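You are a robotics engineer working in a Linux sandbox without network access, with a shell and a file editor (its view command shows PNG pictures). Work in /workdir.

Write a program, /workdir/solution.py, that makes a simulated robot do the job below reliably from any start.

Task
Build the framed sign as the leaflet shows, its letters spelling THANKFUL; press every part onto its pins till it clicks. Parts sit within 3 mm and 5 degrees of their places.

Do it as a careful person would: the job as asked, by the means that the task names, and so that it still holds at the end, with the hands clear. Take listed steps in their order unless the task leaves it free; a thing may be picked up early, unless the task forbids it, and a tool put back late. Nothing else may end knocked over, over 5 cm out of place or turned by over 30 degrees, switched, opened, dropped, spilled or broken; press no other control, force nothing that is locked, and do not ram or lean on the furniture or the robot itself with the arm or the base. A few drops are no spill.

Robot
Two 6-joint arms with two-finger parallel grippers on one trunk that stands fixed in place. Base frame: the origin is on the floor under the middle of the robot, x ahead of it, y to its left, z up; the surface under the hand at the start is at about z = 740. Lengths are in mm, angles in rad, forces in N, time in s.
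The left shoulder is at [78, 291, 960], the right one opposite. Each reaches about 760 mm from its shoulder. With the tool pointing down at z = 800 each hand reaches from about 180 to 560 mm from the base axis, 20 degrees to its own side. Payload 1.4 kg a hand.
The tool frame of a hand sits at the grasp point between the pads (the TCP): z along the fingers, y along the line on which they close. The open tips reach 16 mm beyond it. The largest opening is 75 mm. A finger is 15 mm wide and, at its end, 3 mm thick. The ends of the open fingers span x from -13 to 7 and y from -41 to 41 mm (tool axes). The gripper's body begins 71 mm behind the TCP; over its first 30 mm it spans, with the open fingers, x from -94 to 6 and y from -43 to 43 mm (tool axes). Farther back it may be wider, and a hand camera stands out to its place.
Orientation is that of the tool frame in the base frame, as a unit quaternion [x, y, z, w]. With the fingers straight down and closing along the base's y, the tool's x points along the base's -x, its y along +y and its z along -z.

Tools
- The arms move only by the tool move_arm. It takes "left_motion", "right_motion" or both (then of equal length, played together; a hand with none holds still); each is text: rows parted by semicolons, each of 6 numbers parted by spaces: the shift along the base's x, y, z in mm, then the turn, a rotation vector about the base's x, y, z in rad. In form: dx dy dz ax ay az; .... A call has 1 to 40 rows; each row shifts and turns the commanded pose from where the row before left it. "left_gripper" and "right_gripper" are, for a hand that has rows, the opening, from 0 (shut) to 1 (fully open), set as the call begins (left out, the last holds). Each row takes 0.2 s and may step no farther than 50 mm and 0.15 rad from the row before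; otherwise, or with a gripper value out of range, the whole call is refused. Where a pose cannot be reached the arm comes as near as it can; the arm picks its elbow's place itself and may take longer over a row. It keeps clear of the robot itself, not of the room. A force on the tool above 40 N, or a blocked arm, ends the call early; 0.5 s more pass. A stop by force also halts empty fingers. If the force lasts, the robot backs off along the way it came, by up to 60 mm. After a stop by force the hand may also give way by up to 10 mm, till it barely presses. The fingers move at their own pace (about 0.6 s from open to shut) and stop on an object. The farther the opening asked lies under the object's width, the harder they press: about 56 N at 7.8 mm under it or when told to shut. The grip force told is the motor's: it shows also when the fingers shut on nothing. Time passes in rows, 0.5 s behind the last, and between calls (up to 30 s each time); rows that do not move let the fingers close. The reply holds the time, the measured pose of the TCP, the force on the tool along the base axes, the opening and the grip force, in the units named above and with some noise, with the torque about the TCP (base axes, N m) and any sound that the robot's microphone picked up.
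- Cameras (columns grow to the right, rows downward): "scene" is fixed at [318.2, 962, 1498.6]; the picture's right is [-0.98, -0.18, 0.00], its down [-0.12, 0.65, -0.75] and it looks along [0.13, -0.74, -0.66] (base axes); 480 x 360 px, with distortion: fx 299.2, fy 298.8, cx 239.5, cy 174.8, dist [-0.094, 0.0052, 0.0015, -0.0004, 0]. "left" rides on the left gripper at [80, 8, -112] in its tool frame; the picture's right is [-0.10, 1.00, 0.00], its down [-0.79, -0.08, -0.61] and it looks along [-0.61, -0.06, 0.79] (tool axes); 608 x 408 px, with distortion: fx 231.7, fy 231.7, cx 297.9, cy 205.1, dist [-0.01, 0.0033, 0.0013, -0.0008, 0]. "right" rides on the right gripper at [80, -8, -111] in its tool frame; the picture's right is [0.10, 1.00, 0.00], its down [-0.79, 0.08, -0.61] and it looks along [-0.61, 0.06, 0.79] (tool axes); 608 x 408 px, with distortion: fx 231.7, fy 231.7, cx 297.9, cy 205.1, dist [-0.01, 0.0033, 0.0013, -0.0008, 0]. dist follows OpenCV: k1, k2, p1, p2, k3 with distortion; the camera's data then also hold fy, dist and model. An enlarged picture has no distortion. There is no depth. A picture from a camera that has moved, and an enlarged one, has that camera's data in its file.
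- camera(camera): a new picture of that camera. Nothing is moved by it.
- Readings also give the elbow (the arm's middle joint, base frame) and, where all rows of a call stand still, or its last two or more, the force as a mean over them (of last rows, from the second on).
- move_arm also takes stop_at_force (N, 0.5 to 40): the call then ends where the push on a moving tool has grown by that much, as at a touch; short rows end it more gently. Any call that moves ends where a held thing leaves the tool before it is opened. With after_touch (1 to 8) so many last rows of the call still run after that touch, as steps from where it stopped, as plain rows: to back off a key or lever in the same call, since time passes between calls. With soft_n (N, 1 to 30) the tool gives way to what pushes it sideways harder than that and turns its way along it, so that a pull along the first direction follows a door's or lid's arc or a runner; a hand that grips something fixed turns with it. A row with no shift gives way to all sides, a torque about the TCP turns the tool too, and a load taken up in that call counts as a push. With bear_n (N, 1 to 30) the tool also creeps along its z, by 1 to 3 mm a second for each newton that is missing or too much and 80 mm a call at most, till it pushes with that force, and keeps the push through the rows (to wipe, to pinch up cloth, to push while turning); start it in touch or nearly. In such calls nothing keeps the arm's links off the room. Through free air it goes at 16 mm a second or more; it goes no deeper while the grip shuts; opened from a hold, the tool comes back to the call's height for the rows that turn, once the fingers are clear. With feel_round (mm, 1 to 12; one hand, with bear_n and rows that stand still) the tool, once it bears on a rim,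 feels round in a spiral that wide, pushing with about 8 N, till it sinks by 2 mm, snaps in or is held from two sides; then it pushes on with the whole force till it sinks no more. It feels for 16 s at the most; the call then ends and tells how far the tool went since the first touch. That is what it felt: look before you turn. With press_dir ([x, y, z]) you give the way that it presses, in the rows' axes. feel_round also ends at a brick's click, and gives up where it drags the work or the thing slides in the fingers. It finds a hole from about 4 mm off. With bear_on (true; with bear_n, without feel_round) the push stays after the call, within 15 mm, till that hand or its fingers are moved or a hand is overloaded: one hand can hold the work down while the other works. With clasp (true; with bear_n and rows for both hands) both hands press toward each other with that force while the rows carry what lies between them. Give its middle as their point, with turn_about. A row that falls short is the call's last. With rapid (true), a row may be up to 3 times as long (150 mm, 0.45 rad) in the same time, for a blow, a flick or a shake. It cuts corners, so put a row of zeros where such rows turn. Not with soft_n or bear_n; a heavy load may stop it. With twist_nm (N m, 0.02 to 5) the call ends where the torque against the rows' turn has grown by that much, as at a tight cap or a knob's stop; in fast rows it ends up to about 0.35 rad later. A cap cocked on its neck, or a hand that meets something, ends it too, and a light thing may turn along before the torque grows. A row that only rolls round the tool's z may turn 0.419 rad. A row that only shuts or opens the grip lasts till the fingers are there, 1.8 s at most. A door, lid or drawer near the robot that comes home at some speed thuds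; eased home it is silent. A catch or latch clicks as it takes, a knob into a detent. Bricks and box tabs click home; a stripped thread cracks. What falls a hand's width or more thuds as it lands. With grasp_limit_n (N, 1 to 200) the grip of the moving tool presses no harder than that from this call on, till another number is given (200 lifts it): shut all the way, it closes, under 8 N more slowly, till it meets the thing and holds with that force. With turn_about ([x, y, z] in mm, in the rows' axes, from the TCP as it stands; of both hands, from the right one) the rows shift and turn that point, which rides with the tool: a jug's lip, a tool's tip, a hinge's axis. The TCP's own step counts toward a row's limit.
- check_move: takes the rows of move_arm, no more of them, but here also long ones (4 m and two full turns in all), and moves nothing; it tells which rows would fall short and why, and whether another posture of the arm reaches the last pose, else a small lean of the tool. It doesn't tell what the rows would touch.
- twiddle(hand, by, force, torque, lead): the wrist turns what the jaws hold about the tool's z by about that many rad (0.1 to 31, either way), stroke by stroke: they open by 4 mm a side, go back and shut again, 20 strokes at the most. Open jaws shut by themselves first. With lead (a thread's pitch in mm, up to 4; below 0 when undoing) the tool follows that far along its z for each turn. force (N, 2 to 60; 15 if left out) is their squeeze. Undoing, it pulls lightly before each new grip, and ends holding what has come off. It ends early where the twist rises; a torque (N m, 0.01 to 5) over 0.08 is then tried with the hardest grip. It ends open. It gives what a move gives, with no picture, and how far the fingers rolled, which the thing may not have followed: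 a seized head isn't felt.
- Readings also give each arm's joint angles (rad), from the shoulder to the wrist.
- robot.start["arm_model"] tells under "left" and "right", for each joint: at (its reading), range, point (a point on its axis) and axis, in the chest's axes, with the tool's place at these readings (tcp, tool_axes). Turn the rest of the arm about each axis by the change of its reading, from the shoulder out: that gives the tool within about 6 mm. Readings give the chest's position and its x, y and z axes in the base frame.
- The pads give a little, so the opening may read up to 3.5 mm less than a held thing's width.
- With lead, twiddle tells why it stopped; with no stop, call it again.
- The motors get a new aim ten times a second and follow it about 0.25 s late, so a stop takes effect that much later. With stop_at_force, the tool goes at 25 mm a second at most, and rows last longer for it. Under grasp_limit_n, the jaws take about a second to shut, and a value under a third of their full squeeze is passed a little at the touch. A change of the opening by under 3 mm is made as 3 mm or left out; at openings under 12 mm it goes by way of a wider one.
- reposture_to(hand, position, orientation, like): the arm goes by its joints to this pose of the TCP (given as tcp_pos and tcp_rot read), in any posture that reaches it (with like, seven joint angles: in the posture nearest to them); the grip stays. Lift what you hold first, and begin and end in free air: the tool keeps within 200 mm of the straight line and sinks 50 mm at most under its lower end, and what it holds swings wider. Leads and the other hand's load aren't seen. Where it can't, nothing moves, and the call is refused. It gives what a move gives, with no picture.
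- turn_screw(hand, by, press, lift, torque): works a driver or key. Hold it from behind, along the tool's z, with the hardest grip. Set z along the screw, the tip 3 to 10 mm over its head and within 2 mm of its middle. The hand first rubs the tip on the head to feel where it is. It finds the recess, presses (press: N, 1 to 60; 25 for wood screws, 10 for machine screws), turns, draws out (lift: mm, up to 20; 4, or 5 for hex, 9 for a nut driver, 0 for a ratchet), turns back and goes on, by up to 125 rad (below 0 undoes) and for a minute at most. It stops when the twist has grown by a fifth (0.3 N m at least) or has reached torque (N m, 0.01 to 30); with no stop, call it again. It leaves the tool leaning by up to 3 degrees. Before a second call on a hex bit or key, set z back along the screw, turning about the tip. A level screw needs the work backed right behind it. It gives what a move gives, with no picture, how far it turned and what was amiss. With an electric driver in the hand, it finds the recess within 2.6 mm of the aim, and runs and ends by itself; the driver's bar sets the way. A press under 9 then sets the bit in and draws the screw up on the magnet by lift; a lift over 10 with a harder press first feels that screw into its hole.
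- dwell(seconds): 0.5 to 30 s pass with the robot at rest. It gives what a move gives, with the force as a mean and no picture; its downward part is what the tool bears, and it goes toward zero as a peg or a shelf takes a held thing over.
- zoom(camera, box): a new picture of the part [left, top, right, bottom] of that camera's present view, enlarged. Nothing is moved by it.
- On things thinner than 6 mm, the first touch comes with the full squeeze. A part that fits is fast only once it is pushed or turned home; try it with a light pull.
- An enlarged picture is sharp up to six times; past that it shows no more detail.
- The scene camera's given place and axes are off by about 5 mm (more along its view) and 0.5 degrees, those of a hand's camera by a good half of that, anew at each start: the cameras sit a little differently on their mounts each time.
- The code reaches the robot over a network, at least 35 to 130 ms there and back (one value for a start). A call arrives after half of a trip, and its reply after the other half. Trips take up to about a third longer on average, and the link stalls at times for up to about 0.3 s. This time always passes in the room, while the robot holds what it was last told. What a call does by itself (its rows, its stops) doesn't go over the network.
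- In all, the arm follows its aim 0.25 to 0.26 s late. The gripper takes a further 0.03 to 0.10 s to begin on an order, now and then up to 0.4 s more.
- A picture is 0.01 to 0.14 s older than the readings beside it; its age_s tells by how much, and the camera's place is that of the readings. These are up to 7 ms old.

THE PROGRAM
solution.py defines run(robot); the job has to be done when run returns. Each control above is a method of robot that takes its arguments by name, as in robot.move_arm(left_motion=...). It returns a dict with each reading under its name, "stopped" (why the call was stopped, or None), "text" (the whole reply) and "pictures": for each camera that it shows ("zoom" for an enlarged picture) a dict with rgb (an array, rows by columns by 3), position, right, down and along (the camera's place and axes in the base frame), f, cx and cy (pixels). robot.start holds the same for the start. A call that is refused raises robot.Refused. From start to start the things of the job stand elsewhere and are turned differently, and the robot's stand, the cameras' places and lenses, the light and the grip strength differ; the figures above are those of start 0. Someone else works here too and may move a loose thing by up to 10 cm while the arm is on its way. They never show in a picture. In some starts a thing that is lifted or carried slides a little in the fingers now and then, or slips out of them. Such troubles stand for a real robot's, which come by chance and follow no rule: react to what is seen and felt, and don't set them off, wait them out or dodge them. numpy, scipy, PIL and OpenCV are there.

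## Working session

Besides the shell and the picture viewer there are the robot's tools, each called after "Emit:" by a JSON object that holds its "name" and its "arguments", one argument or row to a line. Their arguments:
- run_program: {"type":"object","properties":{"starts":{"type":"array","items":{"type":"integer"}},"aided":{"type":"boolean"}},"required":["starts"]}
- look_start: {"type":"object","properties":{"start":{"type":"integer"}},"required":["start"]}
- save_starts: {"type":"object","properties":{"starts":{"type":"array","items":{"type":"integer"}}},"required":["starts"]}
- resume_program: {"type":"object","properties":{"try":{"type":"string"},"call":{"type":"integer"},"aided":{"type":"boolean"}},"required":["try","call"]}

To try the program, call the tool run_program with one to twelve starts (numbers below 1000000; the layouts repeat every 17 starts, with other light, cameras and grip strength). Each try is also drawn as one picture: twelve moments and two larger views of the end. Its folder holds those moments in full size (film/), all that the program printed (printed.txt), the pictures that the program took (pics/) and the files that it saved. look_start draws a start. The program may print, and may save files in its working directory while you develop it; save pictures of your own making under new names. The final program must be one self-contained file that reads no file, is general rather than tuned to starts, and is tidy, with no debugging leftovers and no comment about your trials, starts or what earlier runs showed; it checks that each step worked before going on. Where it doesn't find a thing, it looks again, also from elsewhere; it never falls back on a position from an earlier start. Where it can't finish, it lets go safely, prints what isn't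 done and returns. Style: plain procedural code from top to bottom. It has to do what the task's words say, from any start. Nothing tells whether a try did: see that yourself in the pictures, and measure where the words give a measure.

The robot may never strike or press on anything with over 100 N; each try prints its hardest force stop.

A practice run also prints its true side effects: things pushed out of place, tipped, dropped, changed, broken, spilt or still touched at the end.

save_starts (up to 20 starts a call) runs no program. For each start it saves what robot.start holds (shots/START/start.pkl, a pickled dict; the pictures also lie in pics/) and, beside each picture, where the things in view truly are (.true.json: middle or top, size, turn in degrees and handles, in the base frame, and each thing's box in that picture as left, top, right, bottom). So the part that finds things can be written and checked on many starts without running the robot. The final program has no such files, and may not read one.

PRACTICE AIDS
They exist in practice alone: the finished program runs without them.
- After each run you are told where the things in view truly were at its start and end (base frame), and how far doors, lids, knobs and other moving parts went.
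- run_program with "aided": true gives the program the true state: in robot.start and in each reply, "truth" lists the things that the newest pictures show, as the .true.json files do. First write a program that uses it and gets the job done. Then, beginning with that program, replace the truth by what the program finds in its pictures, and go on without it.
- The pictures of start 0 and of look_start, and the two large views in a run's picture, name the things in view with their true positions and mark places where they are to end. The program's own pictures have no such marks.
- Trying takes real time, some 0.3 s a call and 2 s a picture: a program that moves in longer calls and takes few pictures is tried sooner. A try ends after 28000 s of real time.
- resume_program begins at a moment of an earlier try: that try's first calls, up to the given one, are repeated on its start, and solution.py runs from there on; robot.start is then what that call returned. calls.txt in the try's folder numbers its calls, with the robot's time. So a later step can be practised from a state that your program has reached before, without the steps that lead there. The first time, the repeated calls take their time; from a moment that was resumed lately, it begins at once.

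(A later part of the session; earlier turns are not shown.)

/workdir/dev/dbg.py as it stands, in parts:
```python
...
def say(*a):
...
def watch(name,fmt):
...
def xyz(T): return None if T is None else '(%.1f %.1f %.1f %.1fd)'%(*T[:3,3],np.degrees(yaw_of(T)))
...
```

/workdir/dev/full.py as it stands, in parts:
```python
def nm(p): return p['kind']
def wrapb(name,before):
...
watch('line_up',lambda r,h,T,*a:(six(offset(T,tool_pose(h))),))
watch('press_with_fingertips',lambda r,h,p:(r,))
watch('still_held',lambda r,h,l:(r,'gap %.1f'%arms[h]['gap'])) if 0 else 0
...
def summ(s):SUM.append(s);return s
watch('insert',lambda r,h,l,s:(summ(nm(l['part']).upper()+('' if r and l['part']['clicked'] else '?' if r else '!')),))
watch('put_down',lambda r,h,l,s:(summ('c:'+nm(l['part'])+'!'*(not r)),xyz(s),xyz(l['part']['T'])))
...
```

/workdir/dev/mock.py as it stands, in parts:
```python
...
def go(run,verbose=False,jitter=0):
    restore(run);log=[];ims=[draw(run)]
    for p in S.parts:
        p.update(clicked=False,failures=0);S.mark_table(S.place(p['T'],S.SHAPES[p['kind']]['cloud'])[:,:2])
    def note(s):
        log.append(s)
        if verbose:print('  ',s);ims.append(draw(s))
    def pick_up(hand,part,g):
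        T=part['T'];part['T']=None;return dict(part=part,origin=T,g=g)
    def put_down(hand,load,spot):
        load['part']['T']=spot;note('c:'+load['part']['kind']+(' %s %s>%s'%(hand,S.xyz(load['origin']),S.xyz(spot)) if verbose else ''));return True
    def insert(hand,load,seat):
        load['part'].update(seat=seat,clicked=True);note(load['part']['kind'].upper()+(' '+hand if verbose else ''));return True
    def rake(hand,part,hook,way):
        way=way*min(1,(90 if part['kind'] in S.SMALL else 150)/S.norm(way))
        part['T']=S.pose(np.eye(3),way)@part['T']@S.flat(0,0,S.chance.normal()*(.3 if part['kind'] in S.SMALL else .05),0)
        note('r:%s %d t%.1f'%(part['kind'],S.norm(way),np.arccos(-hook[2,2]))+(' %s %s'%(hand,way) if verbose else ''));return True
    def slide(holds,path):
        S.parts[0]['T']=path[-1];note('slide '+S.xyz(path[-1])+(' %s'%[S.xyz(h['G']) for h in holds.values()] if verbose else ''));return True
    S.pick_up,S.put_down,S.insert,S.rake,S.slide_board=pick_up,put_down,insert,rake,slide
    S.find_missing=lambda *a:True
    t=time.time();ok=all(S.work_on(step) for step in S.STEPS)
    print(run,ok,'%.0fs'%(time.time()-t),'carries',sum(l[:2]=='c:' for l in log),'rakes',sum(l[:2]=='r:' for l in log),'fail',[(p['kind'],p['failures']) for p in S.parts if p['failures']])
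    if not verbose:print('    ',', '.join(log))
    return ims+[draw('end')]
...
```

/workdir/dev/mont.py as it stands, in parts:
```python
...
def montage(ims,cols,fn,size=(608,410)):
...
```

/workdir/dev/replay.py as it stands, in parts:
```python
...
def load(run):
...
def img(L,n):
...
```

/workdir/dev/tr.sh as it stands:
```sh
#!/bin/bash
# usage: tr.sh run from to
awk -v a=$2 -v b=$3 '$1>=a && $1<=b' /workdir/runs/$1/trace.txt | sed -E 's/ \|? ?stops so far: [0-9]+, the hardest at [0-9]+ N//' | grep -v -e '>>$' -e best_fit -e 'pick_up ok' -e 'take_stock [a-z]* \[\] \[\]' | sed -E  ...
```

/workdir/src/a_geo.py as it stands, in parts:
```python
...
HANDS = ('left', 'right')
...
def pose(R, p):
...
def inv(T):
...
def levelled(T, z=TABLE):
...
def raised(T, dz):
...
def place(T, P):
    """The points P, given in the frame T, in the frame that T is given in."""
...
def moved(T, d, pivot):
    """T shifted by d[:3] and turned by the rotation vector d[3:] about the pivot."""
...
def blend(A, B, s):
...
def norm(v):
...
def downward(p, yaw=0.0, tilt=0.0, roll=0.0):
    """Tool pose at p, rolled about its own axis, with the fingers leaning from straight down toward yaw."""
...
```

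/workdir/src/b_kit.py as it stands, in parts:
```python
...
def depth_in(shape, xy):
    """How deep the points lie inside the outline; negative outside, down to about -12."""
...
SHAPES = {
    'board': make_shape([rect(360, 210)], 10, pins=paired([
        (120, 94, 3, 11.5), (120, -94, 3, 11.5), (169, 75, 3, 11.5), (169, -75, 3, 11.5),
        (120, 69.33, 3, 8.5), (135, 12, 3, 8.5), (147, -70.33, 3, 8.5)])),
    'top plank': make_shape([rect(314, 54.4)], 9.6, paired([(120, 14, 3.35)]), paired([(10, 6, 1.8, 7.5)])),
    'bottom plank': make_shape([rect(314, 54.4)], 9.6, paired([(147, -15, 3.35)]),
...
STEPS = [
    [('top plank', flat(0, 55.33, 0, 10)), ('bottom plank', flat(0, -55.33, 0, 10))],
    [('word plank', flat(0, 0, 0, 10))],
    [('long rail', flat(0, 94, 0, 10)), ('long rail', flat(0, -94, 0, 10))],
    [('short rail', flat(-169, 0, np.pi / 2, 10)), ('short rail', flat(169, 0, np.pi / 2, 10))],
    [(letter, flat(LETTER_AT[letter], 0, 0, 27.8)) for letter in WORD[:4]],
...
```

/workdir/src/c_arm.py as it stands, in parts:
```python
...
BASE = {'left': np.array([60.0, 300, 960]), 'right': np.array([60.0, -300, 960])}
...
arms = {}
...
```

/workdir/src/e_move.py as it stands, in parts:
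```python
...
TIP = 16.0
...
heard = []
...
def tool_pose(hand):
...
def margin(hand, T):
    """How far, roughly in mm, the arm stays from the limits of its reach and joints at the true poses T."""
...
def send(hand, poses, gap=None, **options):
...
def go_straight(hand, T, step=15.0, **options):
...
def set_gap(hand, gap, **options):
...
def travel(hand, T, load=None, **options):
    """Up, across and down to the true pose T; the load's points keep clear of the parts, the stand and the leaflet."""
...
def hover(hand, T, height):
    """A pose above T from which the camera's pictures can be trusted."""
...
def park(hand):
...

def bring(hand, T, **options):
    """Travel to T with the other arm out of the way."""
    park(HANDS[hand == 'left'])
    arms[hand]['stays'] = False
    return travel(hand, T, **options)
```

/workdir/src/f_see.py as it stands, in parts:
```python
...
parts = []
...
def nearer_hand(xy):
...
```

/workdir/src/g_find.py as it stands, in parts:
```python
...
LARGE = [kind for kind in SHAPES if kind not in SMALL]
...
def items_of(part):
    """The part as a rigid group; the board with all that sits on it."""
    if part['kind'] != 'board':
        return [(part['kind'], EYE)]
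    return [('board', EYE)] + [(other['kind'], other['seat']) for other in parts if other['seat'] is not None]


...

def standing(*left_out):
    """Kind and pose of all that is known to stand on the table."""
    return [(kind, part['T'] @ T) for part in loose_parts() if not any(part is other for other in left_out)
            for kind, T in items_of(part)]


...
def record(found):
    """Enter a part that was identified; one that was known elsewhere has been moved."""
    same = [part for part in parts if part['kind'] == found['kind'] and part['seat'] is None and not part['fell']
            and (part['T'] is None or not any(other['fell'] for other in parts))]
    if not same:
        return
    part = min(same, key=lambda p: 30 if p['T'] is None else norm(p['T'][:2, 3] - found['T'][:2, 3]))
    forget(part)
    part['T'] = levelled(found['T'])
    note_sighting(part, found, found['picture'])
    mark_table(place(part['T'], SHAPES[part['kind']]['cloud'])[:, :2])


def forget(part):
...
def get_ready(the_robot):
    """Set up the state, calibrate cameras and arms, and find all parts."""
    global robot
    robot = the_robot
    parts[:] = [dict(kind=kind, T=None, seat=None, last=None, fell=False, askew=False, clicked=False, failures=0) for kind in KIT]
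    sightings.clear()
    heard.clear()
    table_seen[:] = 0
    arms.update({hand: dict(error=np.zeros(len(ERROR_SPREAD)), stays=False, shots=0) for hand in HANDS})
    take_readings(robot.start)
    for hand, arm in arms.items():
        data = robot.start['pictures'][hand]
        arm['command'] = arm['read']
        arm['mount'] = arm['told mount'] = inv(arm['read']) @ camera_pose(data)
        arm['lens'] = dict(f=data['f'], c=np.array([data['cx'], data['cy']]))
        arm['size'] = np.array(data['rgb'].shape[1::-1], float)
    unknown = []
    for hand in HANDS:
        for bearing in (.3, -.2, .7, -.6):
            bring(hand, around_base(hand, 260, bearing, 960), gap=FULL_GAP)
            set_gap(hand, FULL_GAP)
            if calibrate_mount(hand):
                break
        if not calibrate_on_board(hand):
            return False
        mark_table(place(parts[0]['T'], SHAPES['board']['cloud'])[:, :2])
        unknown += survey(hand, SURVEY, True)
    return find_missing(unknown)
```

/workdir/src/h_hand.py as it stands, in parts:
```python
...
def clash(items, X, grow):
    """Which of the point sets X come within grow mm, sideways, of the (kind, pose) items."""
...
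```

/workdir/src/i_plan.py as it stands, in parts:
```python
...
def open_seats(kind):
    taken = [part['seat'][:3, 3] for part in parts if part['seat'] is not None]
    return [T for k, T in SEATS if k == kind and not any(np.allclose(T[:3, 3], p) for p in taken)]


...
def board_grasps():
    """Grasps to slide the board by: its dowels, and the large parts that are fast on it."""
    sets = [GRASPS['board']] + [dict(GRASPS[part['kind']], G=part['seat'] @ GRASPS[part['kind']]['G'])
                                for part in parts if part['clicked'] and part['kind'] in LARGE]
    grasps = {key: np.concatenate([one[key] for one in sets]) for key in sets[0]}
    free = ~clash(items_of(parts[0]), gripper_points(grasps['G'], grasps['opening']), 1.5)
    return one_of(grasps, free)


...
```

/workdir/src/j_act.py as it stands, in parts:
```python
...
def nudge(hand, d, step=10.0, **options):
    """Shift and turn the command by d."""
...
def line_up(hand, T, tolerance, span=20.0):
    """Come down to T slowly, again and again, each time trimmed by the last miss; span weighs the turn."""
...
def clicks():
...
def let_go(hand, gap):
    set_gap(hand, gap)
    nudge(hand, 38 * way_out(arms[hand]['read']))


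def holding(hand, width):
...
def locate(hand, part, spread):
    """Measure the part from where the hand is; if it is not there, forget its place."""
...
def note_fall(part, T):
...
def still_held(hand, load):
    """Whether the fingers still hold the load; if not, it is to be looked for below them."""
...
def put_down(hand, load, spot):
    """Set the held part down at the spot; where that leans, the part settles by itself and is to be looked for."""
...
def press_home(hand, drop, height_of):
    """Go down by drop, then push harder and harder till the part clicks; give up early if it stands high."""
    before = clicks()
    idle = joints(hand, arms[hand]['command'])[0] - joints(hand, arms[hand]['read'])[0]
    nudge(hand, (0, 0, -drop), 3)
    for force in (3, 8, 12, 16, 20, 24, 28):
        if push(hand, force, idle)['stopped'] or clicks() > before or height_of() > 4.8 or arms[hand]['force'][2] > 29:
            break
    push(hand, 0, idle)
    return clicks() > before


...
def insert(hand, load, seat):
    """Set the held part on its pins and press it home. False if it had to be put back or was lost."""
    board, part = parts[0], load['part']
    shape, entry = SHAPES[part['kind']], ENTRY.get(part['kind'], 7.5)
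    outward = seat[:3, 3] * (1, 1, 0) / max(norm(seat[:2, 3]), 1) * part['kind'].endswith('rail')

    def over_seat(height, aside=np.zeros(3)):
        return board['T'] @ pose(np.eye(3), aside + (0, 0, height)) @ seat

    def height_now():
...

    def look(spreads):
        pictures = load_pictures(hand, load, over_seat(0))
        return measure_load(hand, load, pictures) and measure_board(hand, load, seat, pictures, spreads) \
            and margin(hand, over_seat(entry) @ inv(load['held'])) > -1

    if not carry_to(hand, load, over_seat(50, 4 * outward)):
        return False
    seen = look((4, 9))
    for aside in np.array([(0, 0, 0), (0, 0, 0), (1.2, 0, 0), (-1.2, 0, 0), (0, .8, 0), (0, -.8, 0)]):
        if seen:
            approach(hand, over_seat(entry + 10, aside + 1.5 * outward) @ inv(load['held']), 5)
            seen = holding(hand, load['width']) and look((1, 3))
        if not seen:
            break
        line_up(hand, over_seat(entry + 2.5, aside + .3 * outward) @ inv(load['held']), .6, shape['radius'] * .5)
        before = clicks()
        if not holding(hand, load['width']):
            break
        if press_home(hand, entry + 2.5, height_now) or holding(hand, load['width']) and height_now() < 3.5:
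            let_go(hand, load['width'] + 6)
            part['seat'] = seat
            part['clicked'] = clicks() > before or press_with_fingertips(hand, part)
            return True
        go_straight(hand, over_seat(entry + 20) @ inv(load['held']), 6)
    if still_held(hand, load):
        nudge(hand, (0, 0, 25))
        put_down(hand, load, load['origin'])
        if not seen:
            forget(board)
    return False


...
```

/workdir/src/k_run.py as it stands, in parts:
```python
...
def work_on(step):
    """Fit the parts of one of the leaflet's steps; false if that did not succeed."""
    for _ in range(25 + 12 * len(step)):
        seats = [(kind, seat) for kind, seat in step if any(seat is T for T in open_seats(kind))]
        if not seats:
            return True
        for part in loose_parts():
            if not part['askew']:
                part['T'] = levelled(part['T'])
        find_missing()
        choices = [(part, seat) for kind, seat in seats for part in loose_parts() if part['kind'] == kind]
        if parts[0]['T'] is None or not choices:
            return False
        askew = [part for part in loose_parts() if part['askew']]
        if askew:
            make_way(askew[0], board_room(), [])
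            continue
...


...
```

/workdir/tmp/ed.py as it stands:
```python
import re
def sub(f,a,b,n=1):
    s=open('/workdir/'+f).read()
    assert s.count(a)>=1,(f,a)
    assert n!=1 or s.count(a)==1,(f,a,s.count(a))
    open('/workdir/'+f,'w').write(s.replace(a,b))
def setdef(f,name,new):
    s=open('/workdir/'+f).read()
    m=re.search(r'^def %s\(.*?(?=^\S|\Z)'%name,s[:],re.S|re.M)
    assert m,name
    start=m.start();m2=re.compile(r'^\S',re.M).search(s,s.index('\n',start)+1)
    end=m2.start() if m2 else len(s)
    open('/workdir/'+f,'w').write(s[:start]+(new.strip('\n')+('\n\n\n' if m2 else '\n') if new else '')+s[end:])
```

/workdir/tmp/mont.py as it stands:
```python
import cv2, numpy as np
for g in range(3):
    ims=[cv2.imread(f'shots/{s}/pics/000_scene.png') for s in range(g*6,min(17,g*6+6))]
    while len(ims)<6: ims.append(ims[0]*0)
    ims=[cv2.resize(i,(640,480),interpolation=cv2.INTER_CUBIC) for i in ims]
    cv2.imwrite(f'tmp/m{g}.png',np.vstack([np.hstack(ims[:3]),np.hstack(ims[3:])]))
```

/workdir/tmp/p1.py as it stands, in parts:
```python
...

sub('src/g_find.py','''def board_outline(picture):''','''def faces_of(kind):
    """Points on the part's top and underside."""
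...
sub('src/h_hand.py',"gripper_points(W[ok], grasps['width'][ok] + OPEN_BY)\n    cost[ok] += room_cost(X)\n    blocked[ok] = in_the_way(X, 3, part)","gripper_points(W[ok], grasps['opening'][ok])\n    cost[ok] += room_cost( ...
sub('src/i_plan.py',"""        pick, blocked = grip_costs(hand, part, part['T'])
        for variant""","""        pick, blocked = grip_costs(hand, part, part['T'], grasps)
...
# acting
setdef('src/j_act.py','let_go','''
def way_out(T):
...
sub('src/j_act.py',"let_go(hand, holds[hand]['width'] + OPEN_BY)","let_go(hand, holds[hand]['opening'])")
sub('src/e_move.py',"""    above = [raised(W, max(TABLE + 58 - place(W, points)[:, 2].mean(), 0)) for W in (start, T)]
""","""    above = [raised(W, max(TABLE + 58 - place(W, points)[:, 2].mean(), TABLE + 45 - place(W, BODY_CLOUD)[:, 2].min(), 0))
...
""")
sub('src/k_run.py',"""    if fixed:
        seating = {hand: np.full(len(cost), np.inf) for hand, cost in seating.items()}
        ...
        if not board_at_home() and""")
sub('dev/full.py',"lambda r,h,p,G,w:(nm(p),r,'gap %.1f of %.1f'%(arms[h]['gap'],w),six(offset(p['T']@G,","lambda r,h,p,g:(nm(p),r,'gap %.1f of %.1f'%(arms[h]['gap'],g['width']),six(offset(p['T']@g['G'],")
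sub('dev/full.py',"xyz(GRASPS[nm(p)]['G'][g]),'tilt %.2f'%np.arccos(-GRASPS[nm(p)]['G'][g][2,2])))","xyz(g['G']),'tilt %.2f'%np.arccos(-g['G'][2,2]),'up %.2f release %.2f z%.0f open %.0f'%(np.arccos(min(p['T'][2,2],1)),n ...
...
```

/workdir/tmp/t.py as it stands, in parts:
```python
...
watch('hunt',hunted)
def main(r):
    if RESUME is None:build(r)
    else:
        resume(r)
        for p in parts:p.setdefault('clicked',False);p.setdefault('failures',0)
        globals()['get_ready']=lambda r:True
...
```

```bash
cd /workdir; timeout 500 python dev/mock.py 0 10 3 11 2>&1 | cut -c1-400; ls runs/023_start5/ck* | tr '\n' ' ' | sed 's/runs.023_start5.//g'; grep -E "insert" runs/023_start5/trace.txt | awk '{printf "%s:%s ",$1,$4}'
```

```text
023_start0/ck0122.pkl True 35s carries 7 rakes 5 fail []
     c:A, c:K, c:F, slide (333.0 -35.0 740.0 -90.0d), TOP PLANK, r:bottom plank 113 t0.6, BOTTOM PLANK, r:word plank 112 t0.6, WORD PLANK, LONG RAIL, LONG RAIL, SHORT RAIL, c:short rail, SHORT RAIL, A, H, N, c:T, T, F, K, c:U, U, r:L 89 t1.1, c:L, L, RIGHT SPRIG, r:left sprig 90 t1.1, r:left sprig 90 t0.8, LEFT SPRIG, HEART
012_start10/state.pkl True 40s carries 9 rakes 7 fail [('bottom plank', 1)]
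     c:short rail, c:left sprig, slide (333.0 -35.0 740.0 -90.0d), r:top plank 38 t0.3, TOP PLANK, c:long rail, r:bottom plank 150 t0.9, r:bottom plank 83 t0.6, BOTTOM PLANK, r:word plank 150 t0.6, WORD PLANK, LONG RAIL, LONG RAIL, SHORT RAIL, SHORT RAIL, H, N, c:T, T, c:A, A, c:F, F, c:K, K, r:U 90 t0.9, r:U 68 t0.6, U, r:L 89 t0.8, c:L, L, LEFT SPRIG, RIGHT SPRIG, c:heart, HEART
019_start3/state.pkl True 30s carries 7 rakes 7 fail []
     c:long rail, slide (333.0 -35.0 740.0 -90.0d), r:top plank 38 t0.6, TOP PLANK, r:bottom plank 143 t0.9, BOTTOM PLANK, c:N, c:T, r:word plank 150 t1.1, r:word plank 83 t0.6, WORD PLANK, LONG RAIL, LONG RAIL, c:F, r:short rail 38 t0.3, SHORT RAIL, r:short rail 98 t0.6, SHORT RAIL, N, T, H, c:A, A, F, L, U, c:K, K, LEFT SPRIG, RIGHT SPRIG, r:heart 89 t1.1, c:heart, HEART
019_start11/state.pkl True 45s carries 7 rakes 8 fail []
     c:long rail, c:short rail, c:N, c:left sprig, c:heart, slide (333.0 -35.0 740.0 -90.0d), r:top plank 38 t0.3, TOP PLANK, r:bottom plank 143 t1.0, BOTTOM PLANK, r:word plank 150 t0.8, WORD PLANK, LONG RAIL, LONG RAIL, SHORT RAIL, r:short rail 83 t0.8, SHORT RAIL, N, H, T, r:A 90 t0.6, c:A, A, F, U, L, r:K 90 t1.0, r:K 90 t0.8, r:K 53 t0.3, K, LEFT SPRIG, c:right sprig, RIGHT SPRIG, HEART
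ck0113.pkl ck0130.pkl ck0148.pkl ck0179.pkl ck0206.pkl ck0218.pkl ck0244.pkl ck0257.pkl ck0287.pkl ck0325.pkl ck0356.pkl ck0387.pkl ck0406.pkl ck0436.pkl ck0461.pkl ck0487.pkl ck0514.pkl ck0531.pkl ck0559.pkl ck0587.pkl ck0612.pkl ck0640.pkl ck0657.pkl ck0681.pkl ck0709.pkl ck0735.pkl ck0746.pkl 206:TOP 244:BOTTOM 287:WORD 325:LONG 356:LONG 387:SHORT 436:SHORT 461:N 487:A 514:H 559:T 587:U 612:F 640:L 681:K 709:RIGHT 735:LEFT 775:HEART 
```

```bash
cd /workdir; grep -n -E "pop|SPRIG|HEART" runs/023_start7/trace.txt runs/023_start14/trace.txt | cut -c1-150; n=$(grep "LEFT SPRIG" runs/023_start14/trace.txt | awk '{print $1}'); dev/tr.sh 023_start14 $((n-75)) $n | cut -c1-140
```

```text
runs/023_start7/trace.txt:510:996 t1301 insert LEFT SPRIG
runs/023_start7/trace.txt:528:1026 t1344 insert RIGHT SPRIG
runs/023_start7/trace.txt:552:1063 t1397    >> heard: pop
runs/023_start7/trace.txt:553:1065 t1400 insert HEART
runs/023_start14/trace.txt:453:836 t1066 insert RIGHT SPRIG
runs/023_start14/trace.txt:508:936 t1213 insert LEFT SPRIG?
runs/023_start14/trace.txt:526:963 t1246 insert HEART
863 grab left sprig gap 32.6 of 34.2 [0.47 0.05 0.18 | 0.26 -0.14 -0.01]
867 m_load (387.6 -121.8 812.6 88.5d) s0.95 m1.00 n329 mk 64 [0.58 0.11 -0.37 | -0.23 -0.05 -0.19] gap 32.6
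867 m_board (332.7 -31.5 741.2 89.3d) s0.94 m0.92 n2285 mk 547 [2.29 0.24 1.20 | 0.24 -0.03 -0.12] rel [-4.97 -1.91 51.93 | -0.09 0.79 -0.79
870 m_load (384.0 -116.8 782.0 89.5d) s0.99 m1.00 n347 mk 64 [0.11 -0.16 -0.26 | 0.03 0.17 -0.05] gap 32.6
870 m_board (331.6 -30.8 739.9 89.4d) s0.94 m0.93 n2190 mk 406 [-1.07 0.68 -1.26 | -0.03 0.03 0.17] rel [-1.06 1.01 22.56 | 0.10 0.19 0.06]
874 line_up [0.21 -0.02 0.98 | 0.06 0.01 0.13]
876 push 4 [-2.48 -0.77 2.31 | 0.00 0.01 -0.21] [ 2.2 2.3 -1.7]
877 push 9 [-3.54 0.01 2.39 | 0.10 -0.58 -0.28] [ 2.9 3.5 -2. ]
878 push 13 [-4.31 0.17 1.86 | 0.31 -0.92 -0.49] [ 1.7 4.3 -1.2]
879 push 17 [-4.68 1.05 1.15 | 0.55 -1.52 -0.45]
880 push 21 [-4.80 1.46 -0.34 | 0.54 -2.02 -0.38]
881 push 25 [-5.28 2.40 -1.07 | 0.46 -2.62 -0.40]
889 line_up [0.13 0.19 0.99 | -0.16 -0.16 0.06]
891 push 4 [10.85 5.31 9.81 | 0.41 0.36 -0.28] [ 1.7 1. -2.1]
892 push 9 [2.58 12.85 8.57 | 1.77 1.84 -0.58] [ 0.9 -0.1 -1.2]
893 push 13 [-7.90 22.06 5.28 | 3.48 3.78 -0.99] [ 0.8 0.9 -0.5]
894 push 17 [-12.89 26.15 3.07 | 4.21 4.50 -1.01]
895 push 21 [-14.69 27.07 2.48 | 4.28 4.07 -0.92]
896 push 25 [-15.06 27.56 2.30 | 4.13 3.07 -0.96]
903 line_up [-0.49 -0.14 -0.18 | 0.03 -0.17 0.12]
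905 push 4 [-13.03 3.36 9.74 | 0.50 -0.06 -0.28] [ 0.2 -0.1 0.2]
906 push 9 [-19.12 7.14 8.20 | 1.19 0.75 -0.48]
907 push 13 [-30.00 16.26 4.65 | 3.06 2.52 -0.93] [ 0.9 0.9 -0.2]
908 push 17 [-39.61 22.10 0.44 | 4.09 4.31 -1.21]
909 push 21 [-46.01 23.58 -3.87 | 3.92 5.10 -1.16]
910 push 25 [-47.43 23.56 -5.71 | 3.71 4.94 -0.95]
915 line_up [0.19 -0.84 0.96 | 0.13 0.10 -0.04]
917 push 4 [34.40 5.88 9.43 | 0.59 0.19 -0.39] [ 0.4 -0.1 -1.2]
918 push 9 [29.27 10.14 8.88 | 1.30 0.83 -0.67]
919 push 13 [17.52 19.71 4.14 | 3.14 2.96 -0.96]
920 push 17 [8.43 23.06 -0.57 | 3.54 4.49 -0.96] [-1.1 -1. 0.8]
921 push 21 [2.58 23.39 -5.30 | 3.24 5.37 -0.68] [-0.5 1.1 3. ]
922 push 25 [1.71 23.54 -6.67 | 3.17 5.28 -0.70]
928 line_up [-0.35 -0.90 -0.51 | 0.03 -0.18 0.14]
930 push 4 [12.20 3.71 9.44 | -0.01 -0.04 -0.20]
931 push 9 [5.53 10.70 8.48 | 1.43 1.18 -0.49]
932 push 13 [-3.01 18.20 5.58 | 2.76 2.80 -0.64] [-0.9 0.3 0.5]
933 push 17 [-12.59 23.18 0.50 | 3.52 4.50 -0.81] [-1.2 -0.4 -1.3]
934 push 21 [-18.14 23.62 -4.15 | 3.22 5.39 -0.53]
935 push 25 [-20.10 23.83 -6.62 | 3.00 5.54 -0.24]
936 press_with_fingertips False
936 insert LEFT SPRIG?
936 == PICK right heart (526.5 -486.5 740.0 151.0d) (0.0 9.0 19.2 90.0d) tilt 0.00
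```

```bash
cd /workdir; dev/tr.sh 023_start7 1040 1066 | cut -c1-140; python - <<'E'
import sys;sys.path.insert(0,'dev')
from replay import *
from mont import montage
L=load('023_start14');ims=[img(L,n) for n in (869,870)]
import glob
print(sorted(glob.glob('runs/023_start14/*'))[-12:], sorted(glob.glob('runs/023_start14/film/*')))
E
```

```text
1041 measure heart (546.6 -390.4 738.5 20.6d) s0.92 m1.00 n245 mk 32 [0.39 -0.05 -0.29 | -0.01 0.00 0.00]
1044 grab heart gap 40.3 of 42.2 [0.29 -0.19 0.38 | -0.19 -0.06 0.14]
1048 m_load (388.7 -37.0 809.4 -91.4d) s0.92 m1.00 n233 mk 64 [-0.54 0.13 -0.62 | 0.07 -0.20 -0.23] gap 40.3
1048 m_board (330.0 -35.4 741.7 -91.2d) s0.95 m0.99 n1579 mk 373 [-3.91 -0.09 1.70 | -0.06 0.37 -0.04] rel [0.40 3.13 48.29 | 0.69 -0.14 -0.
1051 m_load (385.2 -36.0 784.9 -91.3d) s0.93 m1.00 n233 mk 64 [-0.47 0.21 -0.02 | -0.05 -0.27 -0.07] gap 40.3
1051 m_board (329.8 -35.3 741.2 -91.2d) s0.94 m0.99 n1630 mk 353 [-0.19 0.11 -0.50 | -0.06 0.01 0.04] rel [-0.35 0.01 24.22 | 0.84 -0.00 -0.
1055 line_up [-0.25 -0.18 -0.24 | -0.01 -0.05 -0.03]
1057 push 4 [-0.72 0.69 0.20 | 0.49 0.12 0.07] [ 0.8 -0.8 3.2]
1058 push 9 [-1.29 2.00 -0.66 | 1.08 -0.10 -0.02]
1059 push 13 [-0.80 2.17 -1.69 | 1.20 -0.33 -0.00] [-1.3 -2.6 10.6]
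1060 push 17 [-0.50 2.10 -3.23 | 1.43 -0.54 0.13] [-3.6 -3.3 15.8]
1061 push 21 [-0.21 2.03 -4.55 | 1.66 -0.53 0.13] [-4.2 -2.4 21. ]
1062 >> heard: snap
1062 push 25 [-0.18 2.08 -5.29 | 2.01 -0.64 0.14] [-2.2 -3.1 26.4]
1063 >> heard: pop
1065 insert HEART
['runs/023_start14/ck0836.pkl', 'runs/023_start14/ck0854.pkl', 'runs/023_start14/ck0936.pkl', 'runs/023_start14/film', 'runs/023_start14/film.png', 'runs/023_start14/log.pkl', 'runs/023_start14/o0476_measure.jpg', 'runs/023_start14/pics', 'runs/023_start14/printed.txt', 'runs/023_start14/solution.py', 'runs/023_start14/state.pkl', 'runs/023_start14/trace.txt'] ['runs/023_start14/film/00_0s.png', 'runs/023_start14/film/01_40s.png', 'runs/023_start14/film/02_81s.png', 'runs/023_start14/film/03_141s.png', 'runs/023_start14/film/04_220s.png', 'runs/023_start14/film/05_307s.png', 'runs/023_start14/film/06_429s.png', 'runs/023_start14/film/07_587s.png', 'runs/023_start14/film/08_769s.png', 'runs/023_start14/film/09_949s.png', 'runs/023_start14/film/10_1111s.png', 'runs/023_start14/film/11_1250s.png']
```

```bash
cd /workdir; python - <<'E'
import sys;sys.path.insert(0,'dev')
from replay import *
from mont import montage
L=load('023_start14');ims=[img(L,n) for n in range(866,975) if L[n][0]=='zoom']
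ns=[n for n in range(866,975) if L[n][0]=='zoom'];print(ns)
L7=load('023_start7')
for n in range(1060,1068):print(n,L7[n][0],{k:str(v)[:60] for k,v in L7[n][1].items()},L7[n][2].get('right_finger_gap'),L7[n][2].get('left_finger_gap'))
for n in range(875,883):print(n,L[n][2].get('right_force'),L[n][2].get('left_force'),L[n][2].get('right_finger_gap'),L[n][2].get('left_finger_gap'))
montage([ims[2],ims[3],ims[-4],ims[-1]],2,'tmp/m.png',(608,410))
E
```

```text
Traceback (most recent call last):
  File "<stdin>", line 4, in <module>
IndexError: list index out of range
```

View /workdir/tmp/m.png

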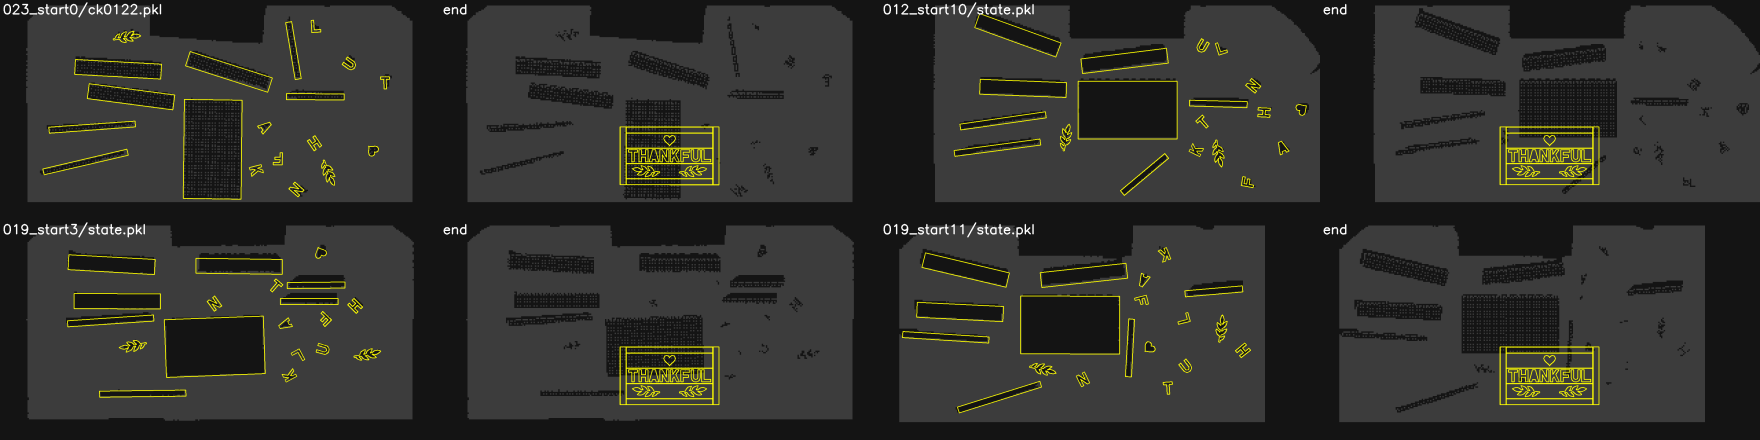

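```bash
cd /workdir; python - <<'E'
import sys;sys.path.insert(0,'dev')
from replay import *
from mont import montage
L=load('023_start14');ns=[n for n in range(866,len(L)) if L[n][0]=='zoom'];print(ns)
ims=[img(L,n) for n in ns]
L7=load('023_start7')
for n in range(1060,1067):print(n,L7[n][0],{k:str(v)[:70] for k,v in L7[n][1].items()},L7[n][2].get('right_finger_gap'),L7[n][2].get('right_force'))
for n in range(875,884):print(n,L[n][2].get('right_force'),L[n][2].get('left_force'),L[n][2].get('right_finger_gap'),L[n][2].get('left_finger_gap'))
montage([ims[2],ims[3],ims[-3],cv2.imread('runs/023_start14/film/11_1250s.png')],2,'tmp/m.png',(608,410))
E
```

```text
[866, 867, 869, 870, 938, 939, 941, 947, 948, 950, 951]
1060 move_arm {'right_motion': '0.75085 0.01321 -0.96906 -0.00079 -0.00383 0.00022;1.50171 0.02642 -1.'} 40.3 [-3.6, -3.3, 15.8]
1061 move_arm {'right_motion': '0.67444 0.05685 -1.01473 -0.00072 -0.00402 0.00045;1.34889 0.11370 -2.'} 40.3 [-4.2, -2.4, 21.0]
1062 move_arm {'right_motion': '0.64431 -0.00375 -0.94660 -0.00025 -0.00391 0.00012;1.28862 -0.00750 -'} 40.3 [-2.2, -3.1, 26.4]
1063 move_arm {'right_motion': '-3.54951 -0.33582 4.32883 0.00220 0.01981 -0.00142;-7.09901 -0.67164 8'} 40.3 [-3.7, -1.8, 0.2]
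1064 move_arm {'right_motion': '0.00000 0.00000 0.00000 0.00000 0.00000 0.00000;0.00000 0.00000 0.0000', 'right_gripper': '0.6426666666666667'} 48.3 [0.9, 1.4, 0.1]
1065 move_arm {'right_motion': '0.00000 0.00000 4.75000 0.00000 0.00000 0.00000;0.00000 0.00000 9.5000'} 48.3 [1.3, 2.1, -1.0]
1066 move_arm {'right_motion': '6.51296 -17.31602 3.21467 -0.00077 -0.00580 -0.02378;10.63153 -35.3953'} 48.3 [1.2, -0.2, 0.4]
875 [0.1, -1.7, 4.2] [-0.3, 0.5, -0.2] 32.6 51.2
876 [2.2, 2.3, -1.7] [-0.2, -0.2, 0.0] 32.6 51.2
877 [2.9, 3.5, -2.0] [0.5, 0.0, 0.3] 32.6 51.2
878 [1.7, 4.3, -1.2] [0.3, 0.6, 0.5] 32.6 51.2
879 [1.1, 4.7, 5.3] [0.4, -0.1, 0.2] 32.6 51.2
880 [2.7, 4.6, 10.1] [0.2, 0.1, -0.5] 32.6 51.2
881 [1.9, 4.4, 16.1] [0.7, 0.0, -0.2] 32.6 51.2
882 [0.0, 0.7, -1.6] [-0.5, 0.5, 1.1] 32.6 51.2
883 [-0.4, 0.1, -0.3] [0.8, 0.8, -1.4] 40.6 51.2
```

View /workdir/tmp/m.png

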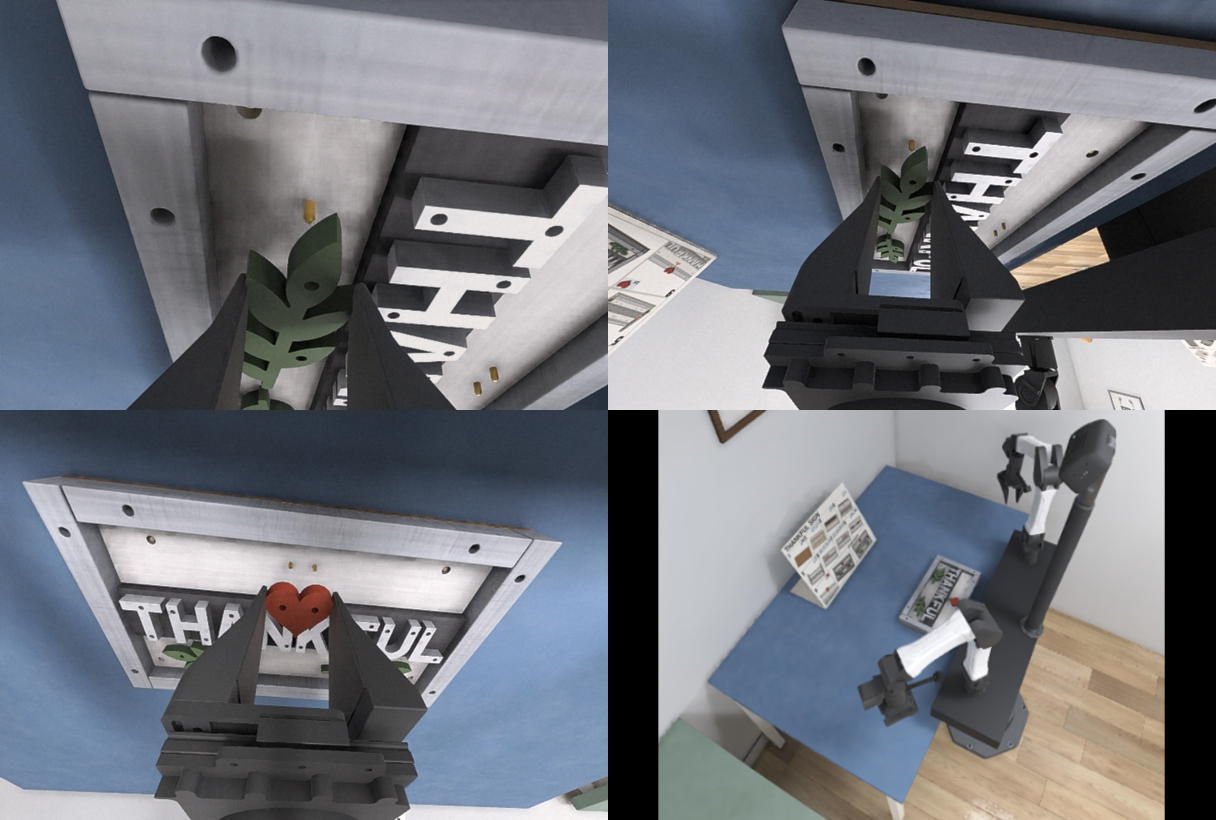

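```bash
cd /workdir; cat runs/02[0-3]*/trace.txt | grep '>>' | sed -E 's/^[0-9]+ t[0-9]+ +>> //; s/[0-9]+(\.[0-9]+)?/N/g; s/left|right/H/g' | tr '|' '\n' | sed 's/^ *//; s/ *$//' | cut -c1-200 | sort | uniq -c | sort -rn | head -20
```

```text
    287 stops so far: N, the hardest at N N
    112 heard: snap
     12 stopped in row N (H hand): the force on the tool passed its limit at N N (the readings are from after the stop); the commanded pose is now the measured one
      7 stopped in row N (H hand): the held thing H the tool; the commanded pose is now the measured one
      4 H hand out of reach, approached as far as the arm can: row N (row N: the arm can't take that pose from this posture; short by N mm and N rad)
      2 stopped in row N (H hand): the force on the tool passed its limit at N N (the readings are from after the stop); the commanded pose is
      1 stopped in row N (H hand): the arm was blocked; the commanded pose is now the measured one
      1 heard: pop
```

```bash
cd /workdir; cat > tmp/e.py <<'E'
from ed import *
setdef('src/e_move.py','bring','''
def bring(hand, T, **options):
    """Travel to T with the other arm out of the way; after meeting something, once more from higher up."""
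    park(HANDS[hand == 'left'])
    arms[hand]['stays'] = False
    stopped = travel(hand, T, **options)['stopped']
    if stopped and 'held thing' not in stopped:
        go_straight(hand, hover(hand, tool_pose(hand), 60))
        travel(hand, T, **options)
''')
setdef('src/j_act.py','press_with_fingertips','''
def press_with_fingertips(hand, part, wanted):
    """Press on the seated part here and there till as many clicks hold as are wanted."""
    shape, upright = SHAPES[part['kind']], tool_pose(hand)[:3, :3]
    holes, heights = shape['holes'][:, :2], np.outer(np.arange(.5, 20), (0, 0, 1))
    spots = [(38, 0), (-38, 0), (90, 0), (-90, 0)] if part['kind'] in LARGE else [holes.mean(0), *holes, holes.mean(0)]
    for xy in np.array(spots):
        top = place(parts[0]['T'] @ part['seat'], (*xy, shape['h']))
        top += heights[clash(standing(), (top + heights)[:, None], 0)].max(0, initial=0)
        T = pose(upright, top - upright @ (4, 0, TIP))
        if clicks() < wanted and depth_in(shape, xy) > 2 and margin(hand, raised(T, 25)) > 2:
            go_straight(hand, raised(T, 25), gap=0)
            set_gap(hand, 0)
            line_up(hand, raised(T, 5), 1.5)
            press_home(hand, 5, lambda: 0)
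            go_straight(hand, raised(T, 30), 8)


def press_again(suspects, wanted):
    """Press seated parts that may have come loose, till as many clicks hold as are wanted."""
    board = parts[0]
    for part in suspects:
        if clicks() < wanted and board['T'] is not None:
            middle = (board['T'] @ part['seat'])[:3, 3]
            hand = nearer_hand(middle)
            away = middle - BASE[hand]
            bring(hand, downward(middle + (0, 0, 75), np.arctan2(away[1], away[0]), .1), gap=0)
            if locate(hand, board, 4):
                press_with_fingertips(hand, part, wanted)
''')
sub('src/j_act.py',"""            part['seat'] = seat
            part['clicked'] = clicks() > before or press_with_fingertips(hand, part)
            return True
""","""            part['seat'] = seat
            press_with_fingertips(hand, part, before + 1)
            if any('pop' in sound for sound in heard[since:]):
                press_again(sorted(seated(), key=lambda other: norm(other['seat'][:3, 3] - seat[:3, 3]))[1:4], before + 1)
            if clicks() <= before:
                part['seat'] = None
                note_fall(part, over_seat(0))
            return clicks() > before
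""")
sub('src/j_act.py',"""        before = clicks()
        if not holding(hand, load['width']):
            break
        if press_home""","""        if not holding(hand, load['width']):
            break
        if press_home""")
sub('src/j_act.py',"""    seen = look((4, 9))
""","""    before, since, seen = clicks(), len(heard), look((4, 9))
""")
sub('src/j_act.py',"False if it had to be put back or was lost.","False if it had to be put back, was lost or did not click.")
sub('src/j_act.py',"""    def over_seat(height, aside=np.zeros(3)):
        return board['T'] @""","""    def over_seat(height, aside=np.zeros(3)):
        return board['T'] @""")
sub('src/g_find.py',"""def standing(""",'''def seated():
    return [part for part in parts if part['seat'] is not None]


def standing(''')
sub('src/g_find.py',"for other in parts if other['seat'] is not None]","for other in seated()]")
sub('src/g_find.py',"askew=False, clicked=False, failures=0)","askew=False, failures=0)")
sub('src/i_plan.py',"for part in parts if part['clicked'] and part['kind'] in LARGE]","for part in seated() if part['kind'] in LARGE]")
sub('src/i_plan.py',"[part['seat'][:3, 3] for part in parts if part['seat'] is not None]","[part['seat'][:3, 3] for part in seated()]")
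sub('dev/full.py',"('' if r and l['part']['clicked'] else '?' if r else '!')","('' if r else '!')")
sub('dev/full.py',"watch('press_with_fingertips',lambda r,h,p:(r,))","wrapb('press_with_fingertips',lambda h,p,w:clicks()<w and say(summ('tips:'+nm(p))))")
E
(cd tmp; python e.py); grep -n "over_seat(0))" src/j_act.py
```

```text
256:        pictures = load_pictures(hand, load, over_seat(0))
280:                note_fall(part, over_seat(0))
```

```bash
cd /workdir; cat > tmp/e.py <<'E'
from ed import *
sub('src/j_act.py',"""            part['seat'] = seat
            press_with""","""            part['seat'], where = seat, over_seat(0)
            press_with""")
sub('src/j_act.py',"note_fall(part, over_seat(0))","note_fall(part, where)")
sub('src/j_act.py',"""    forget(part)
    nudge(hand, (0, 0, 28))
""","""    forget(part)
    arms[hand]['load'] = load
    nudge(hand, (0, 0, 28))
""")
sub('src/j_act.py',"""    set_gap(hand, gap)
    nudge(hand, 38""","""    set_gap(hand, gap)
    arms[hand]['load'] = None
    nudge(hand, 38""")
sub('src/g_find.py',"stays=False, shots=0)","stays=False, load=None, shots=0)")
sub('src/k_run.py',"""        if not seats:
            return True
""","""        if not seats:
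            press_again(seated()[::-1], len(seated()))
            return clicks() >= len(seated())
""")
setdef('src/k_run.py','build','''
def run(the_robot):
    try:
        if get_ready(the_robot):
            for step in STEPS:
                if not work_on(step):
                    break
    except the_robot.Refused as refusal:
        print('A call was refused:', refusal)
    for hand, arm in arms.items():
        if arm['load'] is not None:
            put_down(hand, arm['load'], arm['load']['origin'])
        park(hand)
    undone = [part['kind'] for part in parts[1:] if part['seat'] is None]
    if undone:
        print('Not fitted:', ', '.join(undone))
    if clicks() < len(seated()):
        print('A fitted part has come loose again.')
    elif not undone:
        print('The sign is built, and all its parts have clicked home.')
''')
sub('dev/full.py',"def main(r):","""build=run
DROPS={}
_carry=carry_to
def carry_to(hand,load,T):
    kind=nm(load['part'])
    if DROPS.get(kind) and not load.get('nodrop'):
        where,lean=DROPS[kind].pop(0);rng=np.random.default_rng(DB['n'])
        here=tool_pose(hand)@load['held']
        D=raised(levelled(blend(here,T,where)),max(56,0))
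        D=moved(D,np.r_[0,0,lean*SHAPES[kind]['radius']*.0,(tool_pose(hand)@inv(here)@D)[:3,0]*0],D[:3,3])
        if lean:
            a=rng.uniform(0,6.28);axis=D[:3,0] if kind in LARGE else np.array([np.cos(a),np.sin(a),0])
            D=max((moved(D,np.r_[0,0,15,axis*lean*s],D[:3,3]) for s in(-1,1)),key=lambda D:margin(hand,D@inv(load['held'])))
        _carry(hand,load,D)
        way=(T[:3,3]-here[:3,3])*(1,1,0);way/=norm(way)+1e-9
        say('== DROP',summ('DROP:'+kind),xyz(D),lean)
        send(hand,[pose(np.eye(3),way*s)@arms[hand]['command'] for s in(12,30,45)],load['width']+25)
        return still_held(hand,load)
    return _carry(hand,load,T)
def main(r):""")
sub('dev/full.py',"for p in parts:p.setdefault('clicked',False);p.setdefault('failures',0)","for a in arms.values():a['load']=None\n        heard[:]=['snap']*len(seated())")
sub('dev/mock.py',"S.find_missing=lambda *a:True","S.find_missing=lambda *a:True;S.clicks=lambda:99")
E
(cd tmp; python e.py); (cat dev/full.py; echo "LIMITS[:]=[420,1100];DROPS.update({'long rail':[(.4,.7)],'short rail':[(.95,0)],'T':[(.9,0)],'H':[(.9,0)],'A':[(.9,0)],'N':[(.9,0)]})") > tmp/t.py; ./mk.sh tmp/t.py runs/023_start5/ck0325.pkl
```

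```text
(no output)
```

Emit:
{"name": "resume_program", "arguments": {
  "try": "023_start5",
  "call": 325
}}

```text
start 5: the program ran to its end; ended at 953 s after 421 calls; force stops 0; side effects: none; picture: runs/025_start5/film.png
truly, at the start (base frame, mm): sign board middle [500.0, 0.0, 751.0], turned -90.0 degrees; two-pin plank middle [536.0, 424.0, 749.0], turned -92.0 degrees; four-pin plank middle [640.0, 442.0, 749.0], turned -87.0 degrees; word plank middle [691.0, -59.0, 753.0], turned -96.0 degrees; long frame rail middle [460.0, 364.0, 753.0], turned 91.0 degrees; long frame rail middle [310.0, 404.0, 753.0], turned -90.0 degrees; short frame rail middle [683.0, -263.0, 753.0], turned -99.0 degrees; short frame rail middle [392.0, -620.0, 753.0], turned 117.0 degrees; t-shaped letter middle [718.0, -399.0, 745.0], turned -28.0 degrees; h-shaped letter middle [536.0, -465.0, 745.0], turned -119.0 degrees; a-shaped letter middle [390.0, -387.0, 745.0], turned 79.0 degrees; n-shaped letter middle [459.0, -371.0, 745.0], turned -166.0 degrees; k-shaped letter middle [407.0, -263.0, 745.0], turned -12.0 degrees; f-shaped letter middle [322.0, -117.0, 745.0], turned 106.0 degrees; u-shaped letter middle [312.0, -395.0, 745.0], turned 147.0 degrees; l-shaped letter middle [590.0, -346.0, 745.0], turned -145.0 degrees
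truly, at the end (base frame, mm): sign board middle [340.0, -29.0, 751.0], turned -89.0 degrees; two-pin plank middle [396.0, -28.0, 759.0], turned -89.0 degrees; four-pin plank middle [285.0, -30.0, 759.0], turned -89.0 degrees; word plank middle [340.0, -29.0, 763.0], turned -89.0 degrees; long frame rail middle [246.0, -31.0, 764.0], turned -89.0 degrees; long frame rail middle [434.0, -27.0, 764.0], turned 91.0 degrees; short frame rail middle [683.0, -263.0, 753.0], turned -99.0 degrees; short frame rail middle [295.0, -510.0, 753.0], turned -135.0 degrees; t-shaped letter middle [718.0, -399.0, 745.0], turned -28.0 degrees; h-shaped letter middle [536.0, -465.0, 745.0], turned -119.0 degrees; a-shaped letter middle [390.0, -387.0, 745.0], turned 79.0 degrees; n-shaped letter middle [459.0, -371.0, 745.0], turned -166.0 degrees; k-shaped letter middle [407.0, -263.0, 745.0], turned -12.0 degrees; f-shaped letter middle [333.0, -264.0, 745.0], turned 141.0 degrees; u-shaped letter middle [312.0, -395.0, 745.0], turned 147.0 degrees; l-shaped letter middle [590.0, -346.0, 745.0], turned -145.0 degrees
421 t953                        ^^^^^^^^^^^^^^^^
<run_path>.Watchdog

real 1094 s
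DROP:longR LONG RAIL! LONG RAIL DROP:shortR SHORT RAIL! askew1 c:shortR tips:shortR SHORT RAIL! askew0 c:shortR tips:shortR SHORT RAIL! askew0 c:shortR tips:shortR SHORT RAIL! askew0 c:shortR
```

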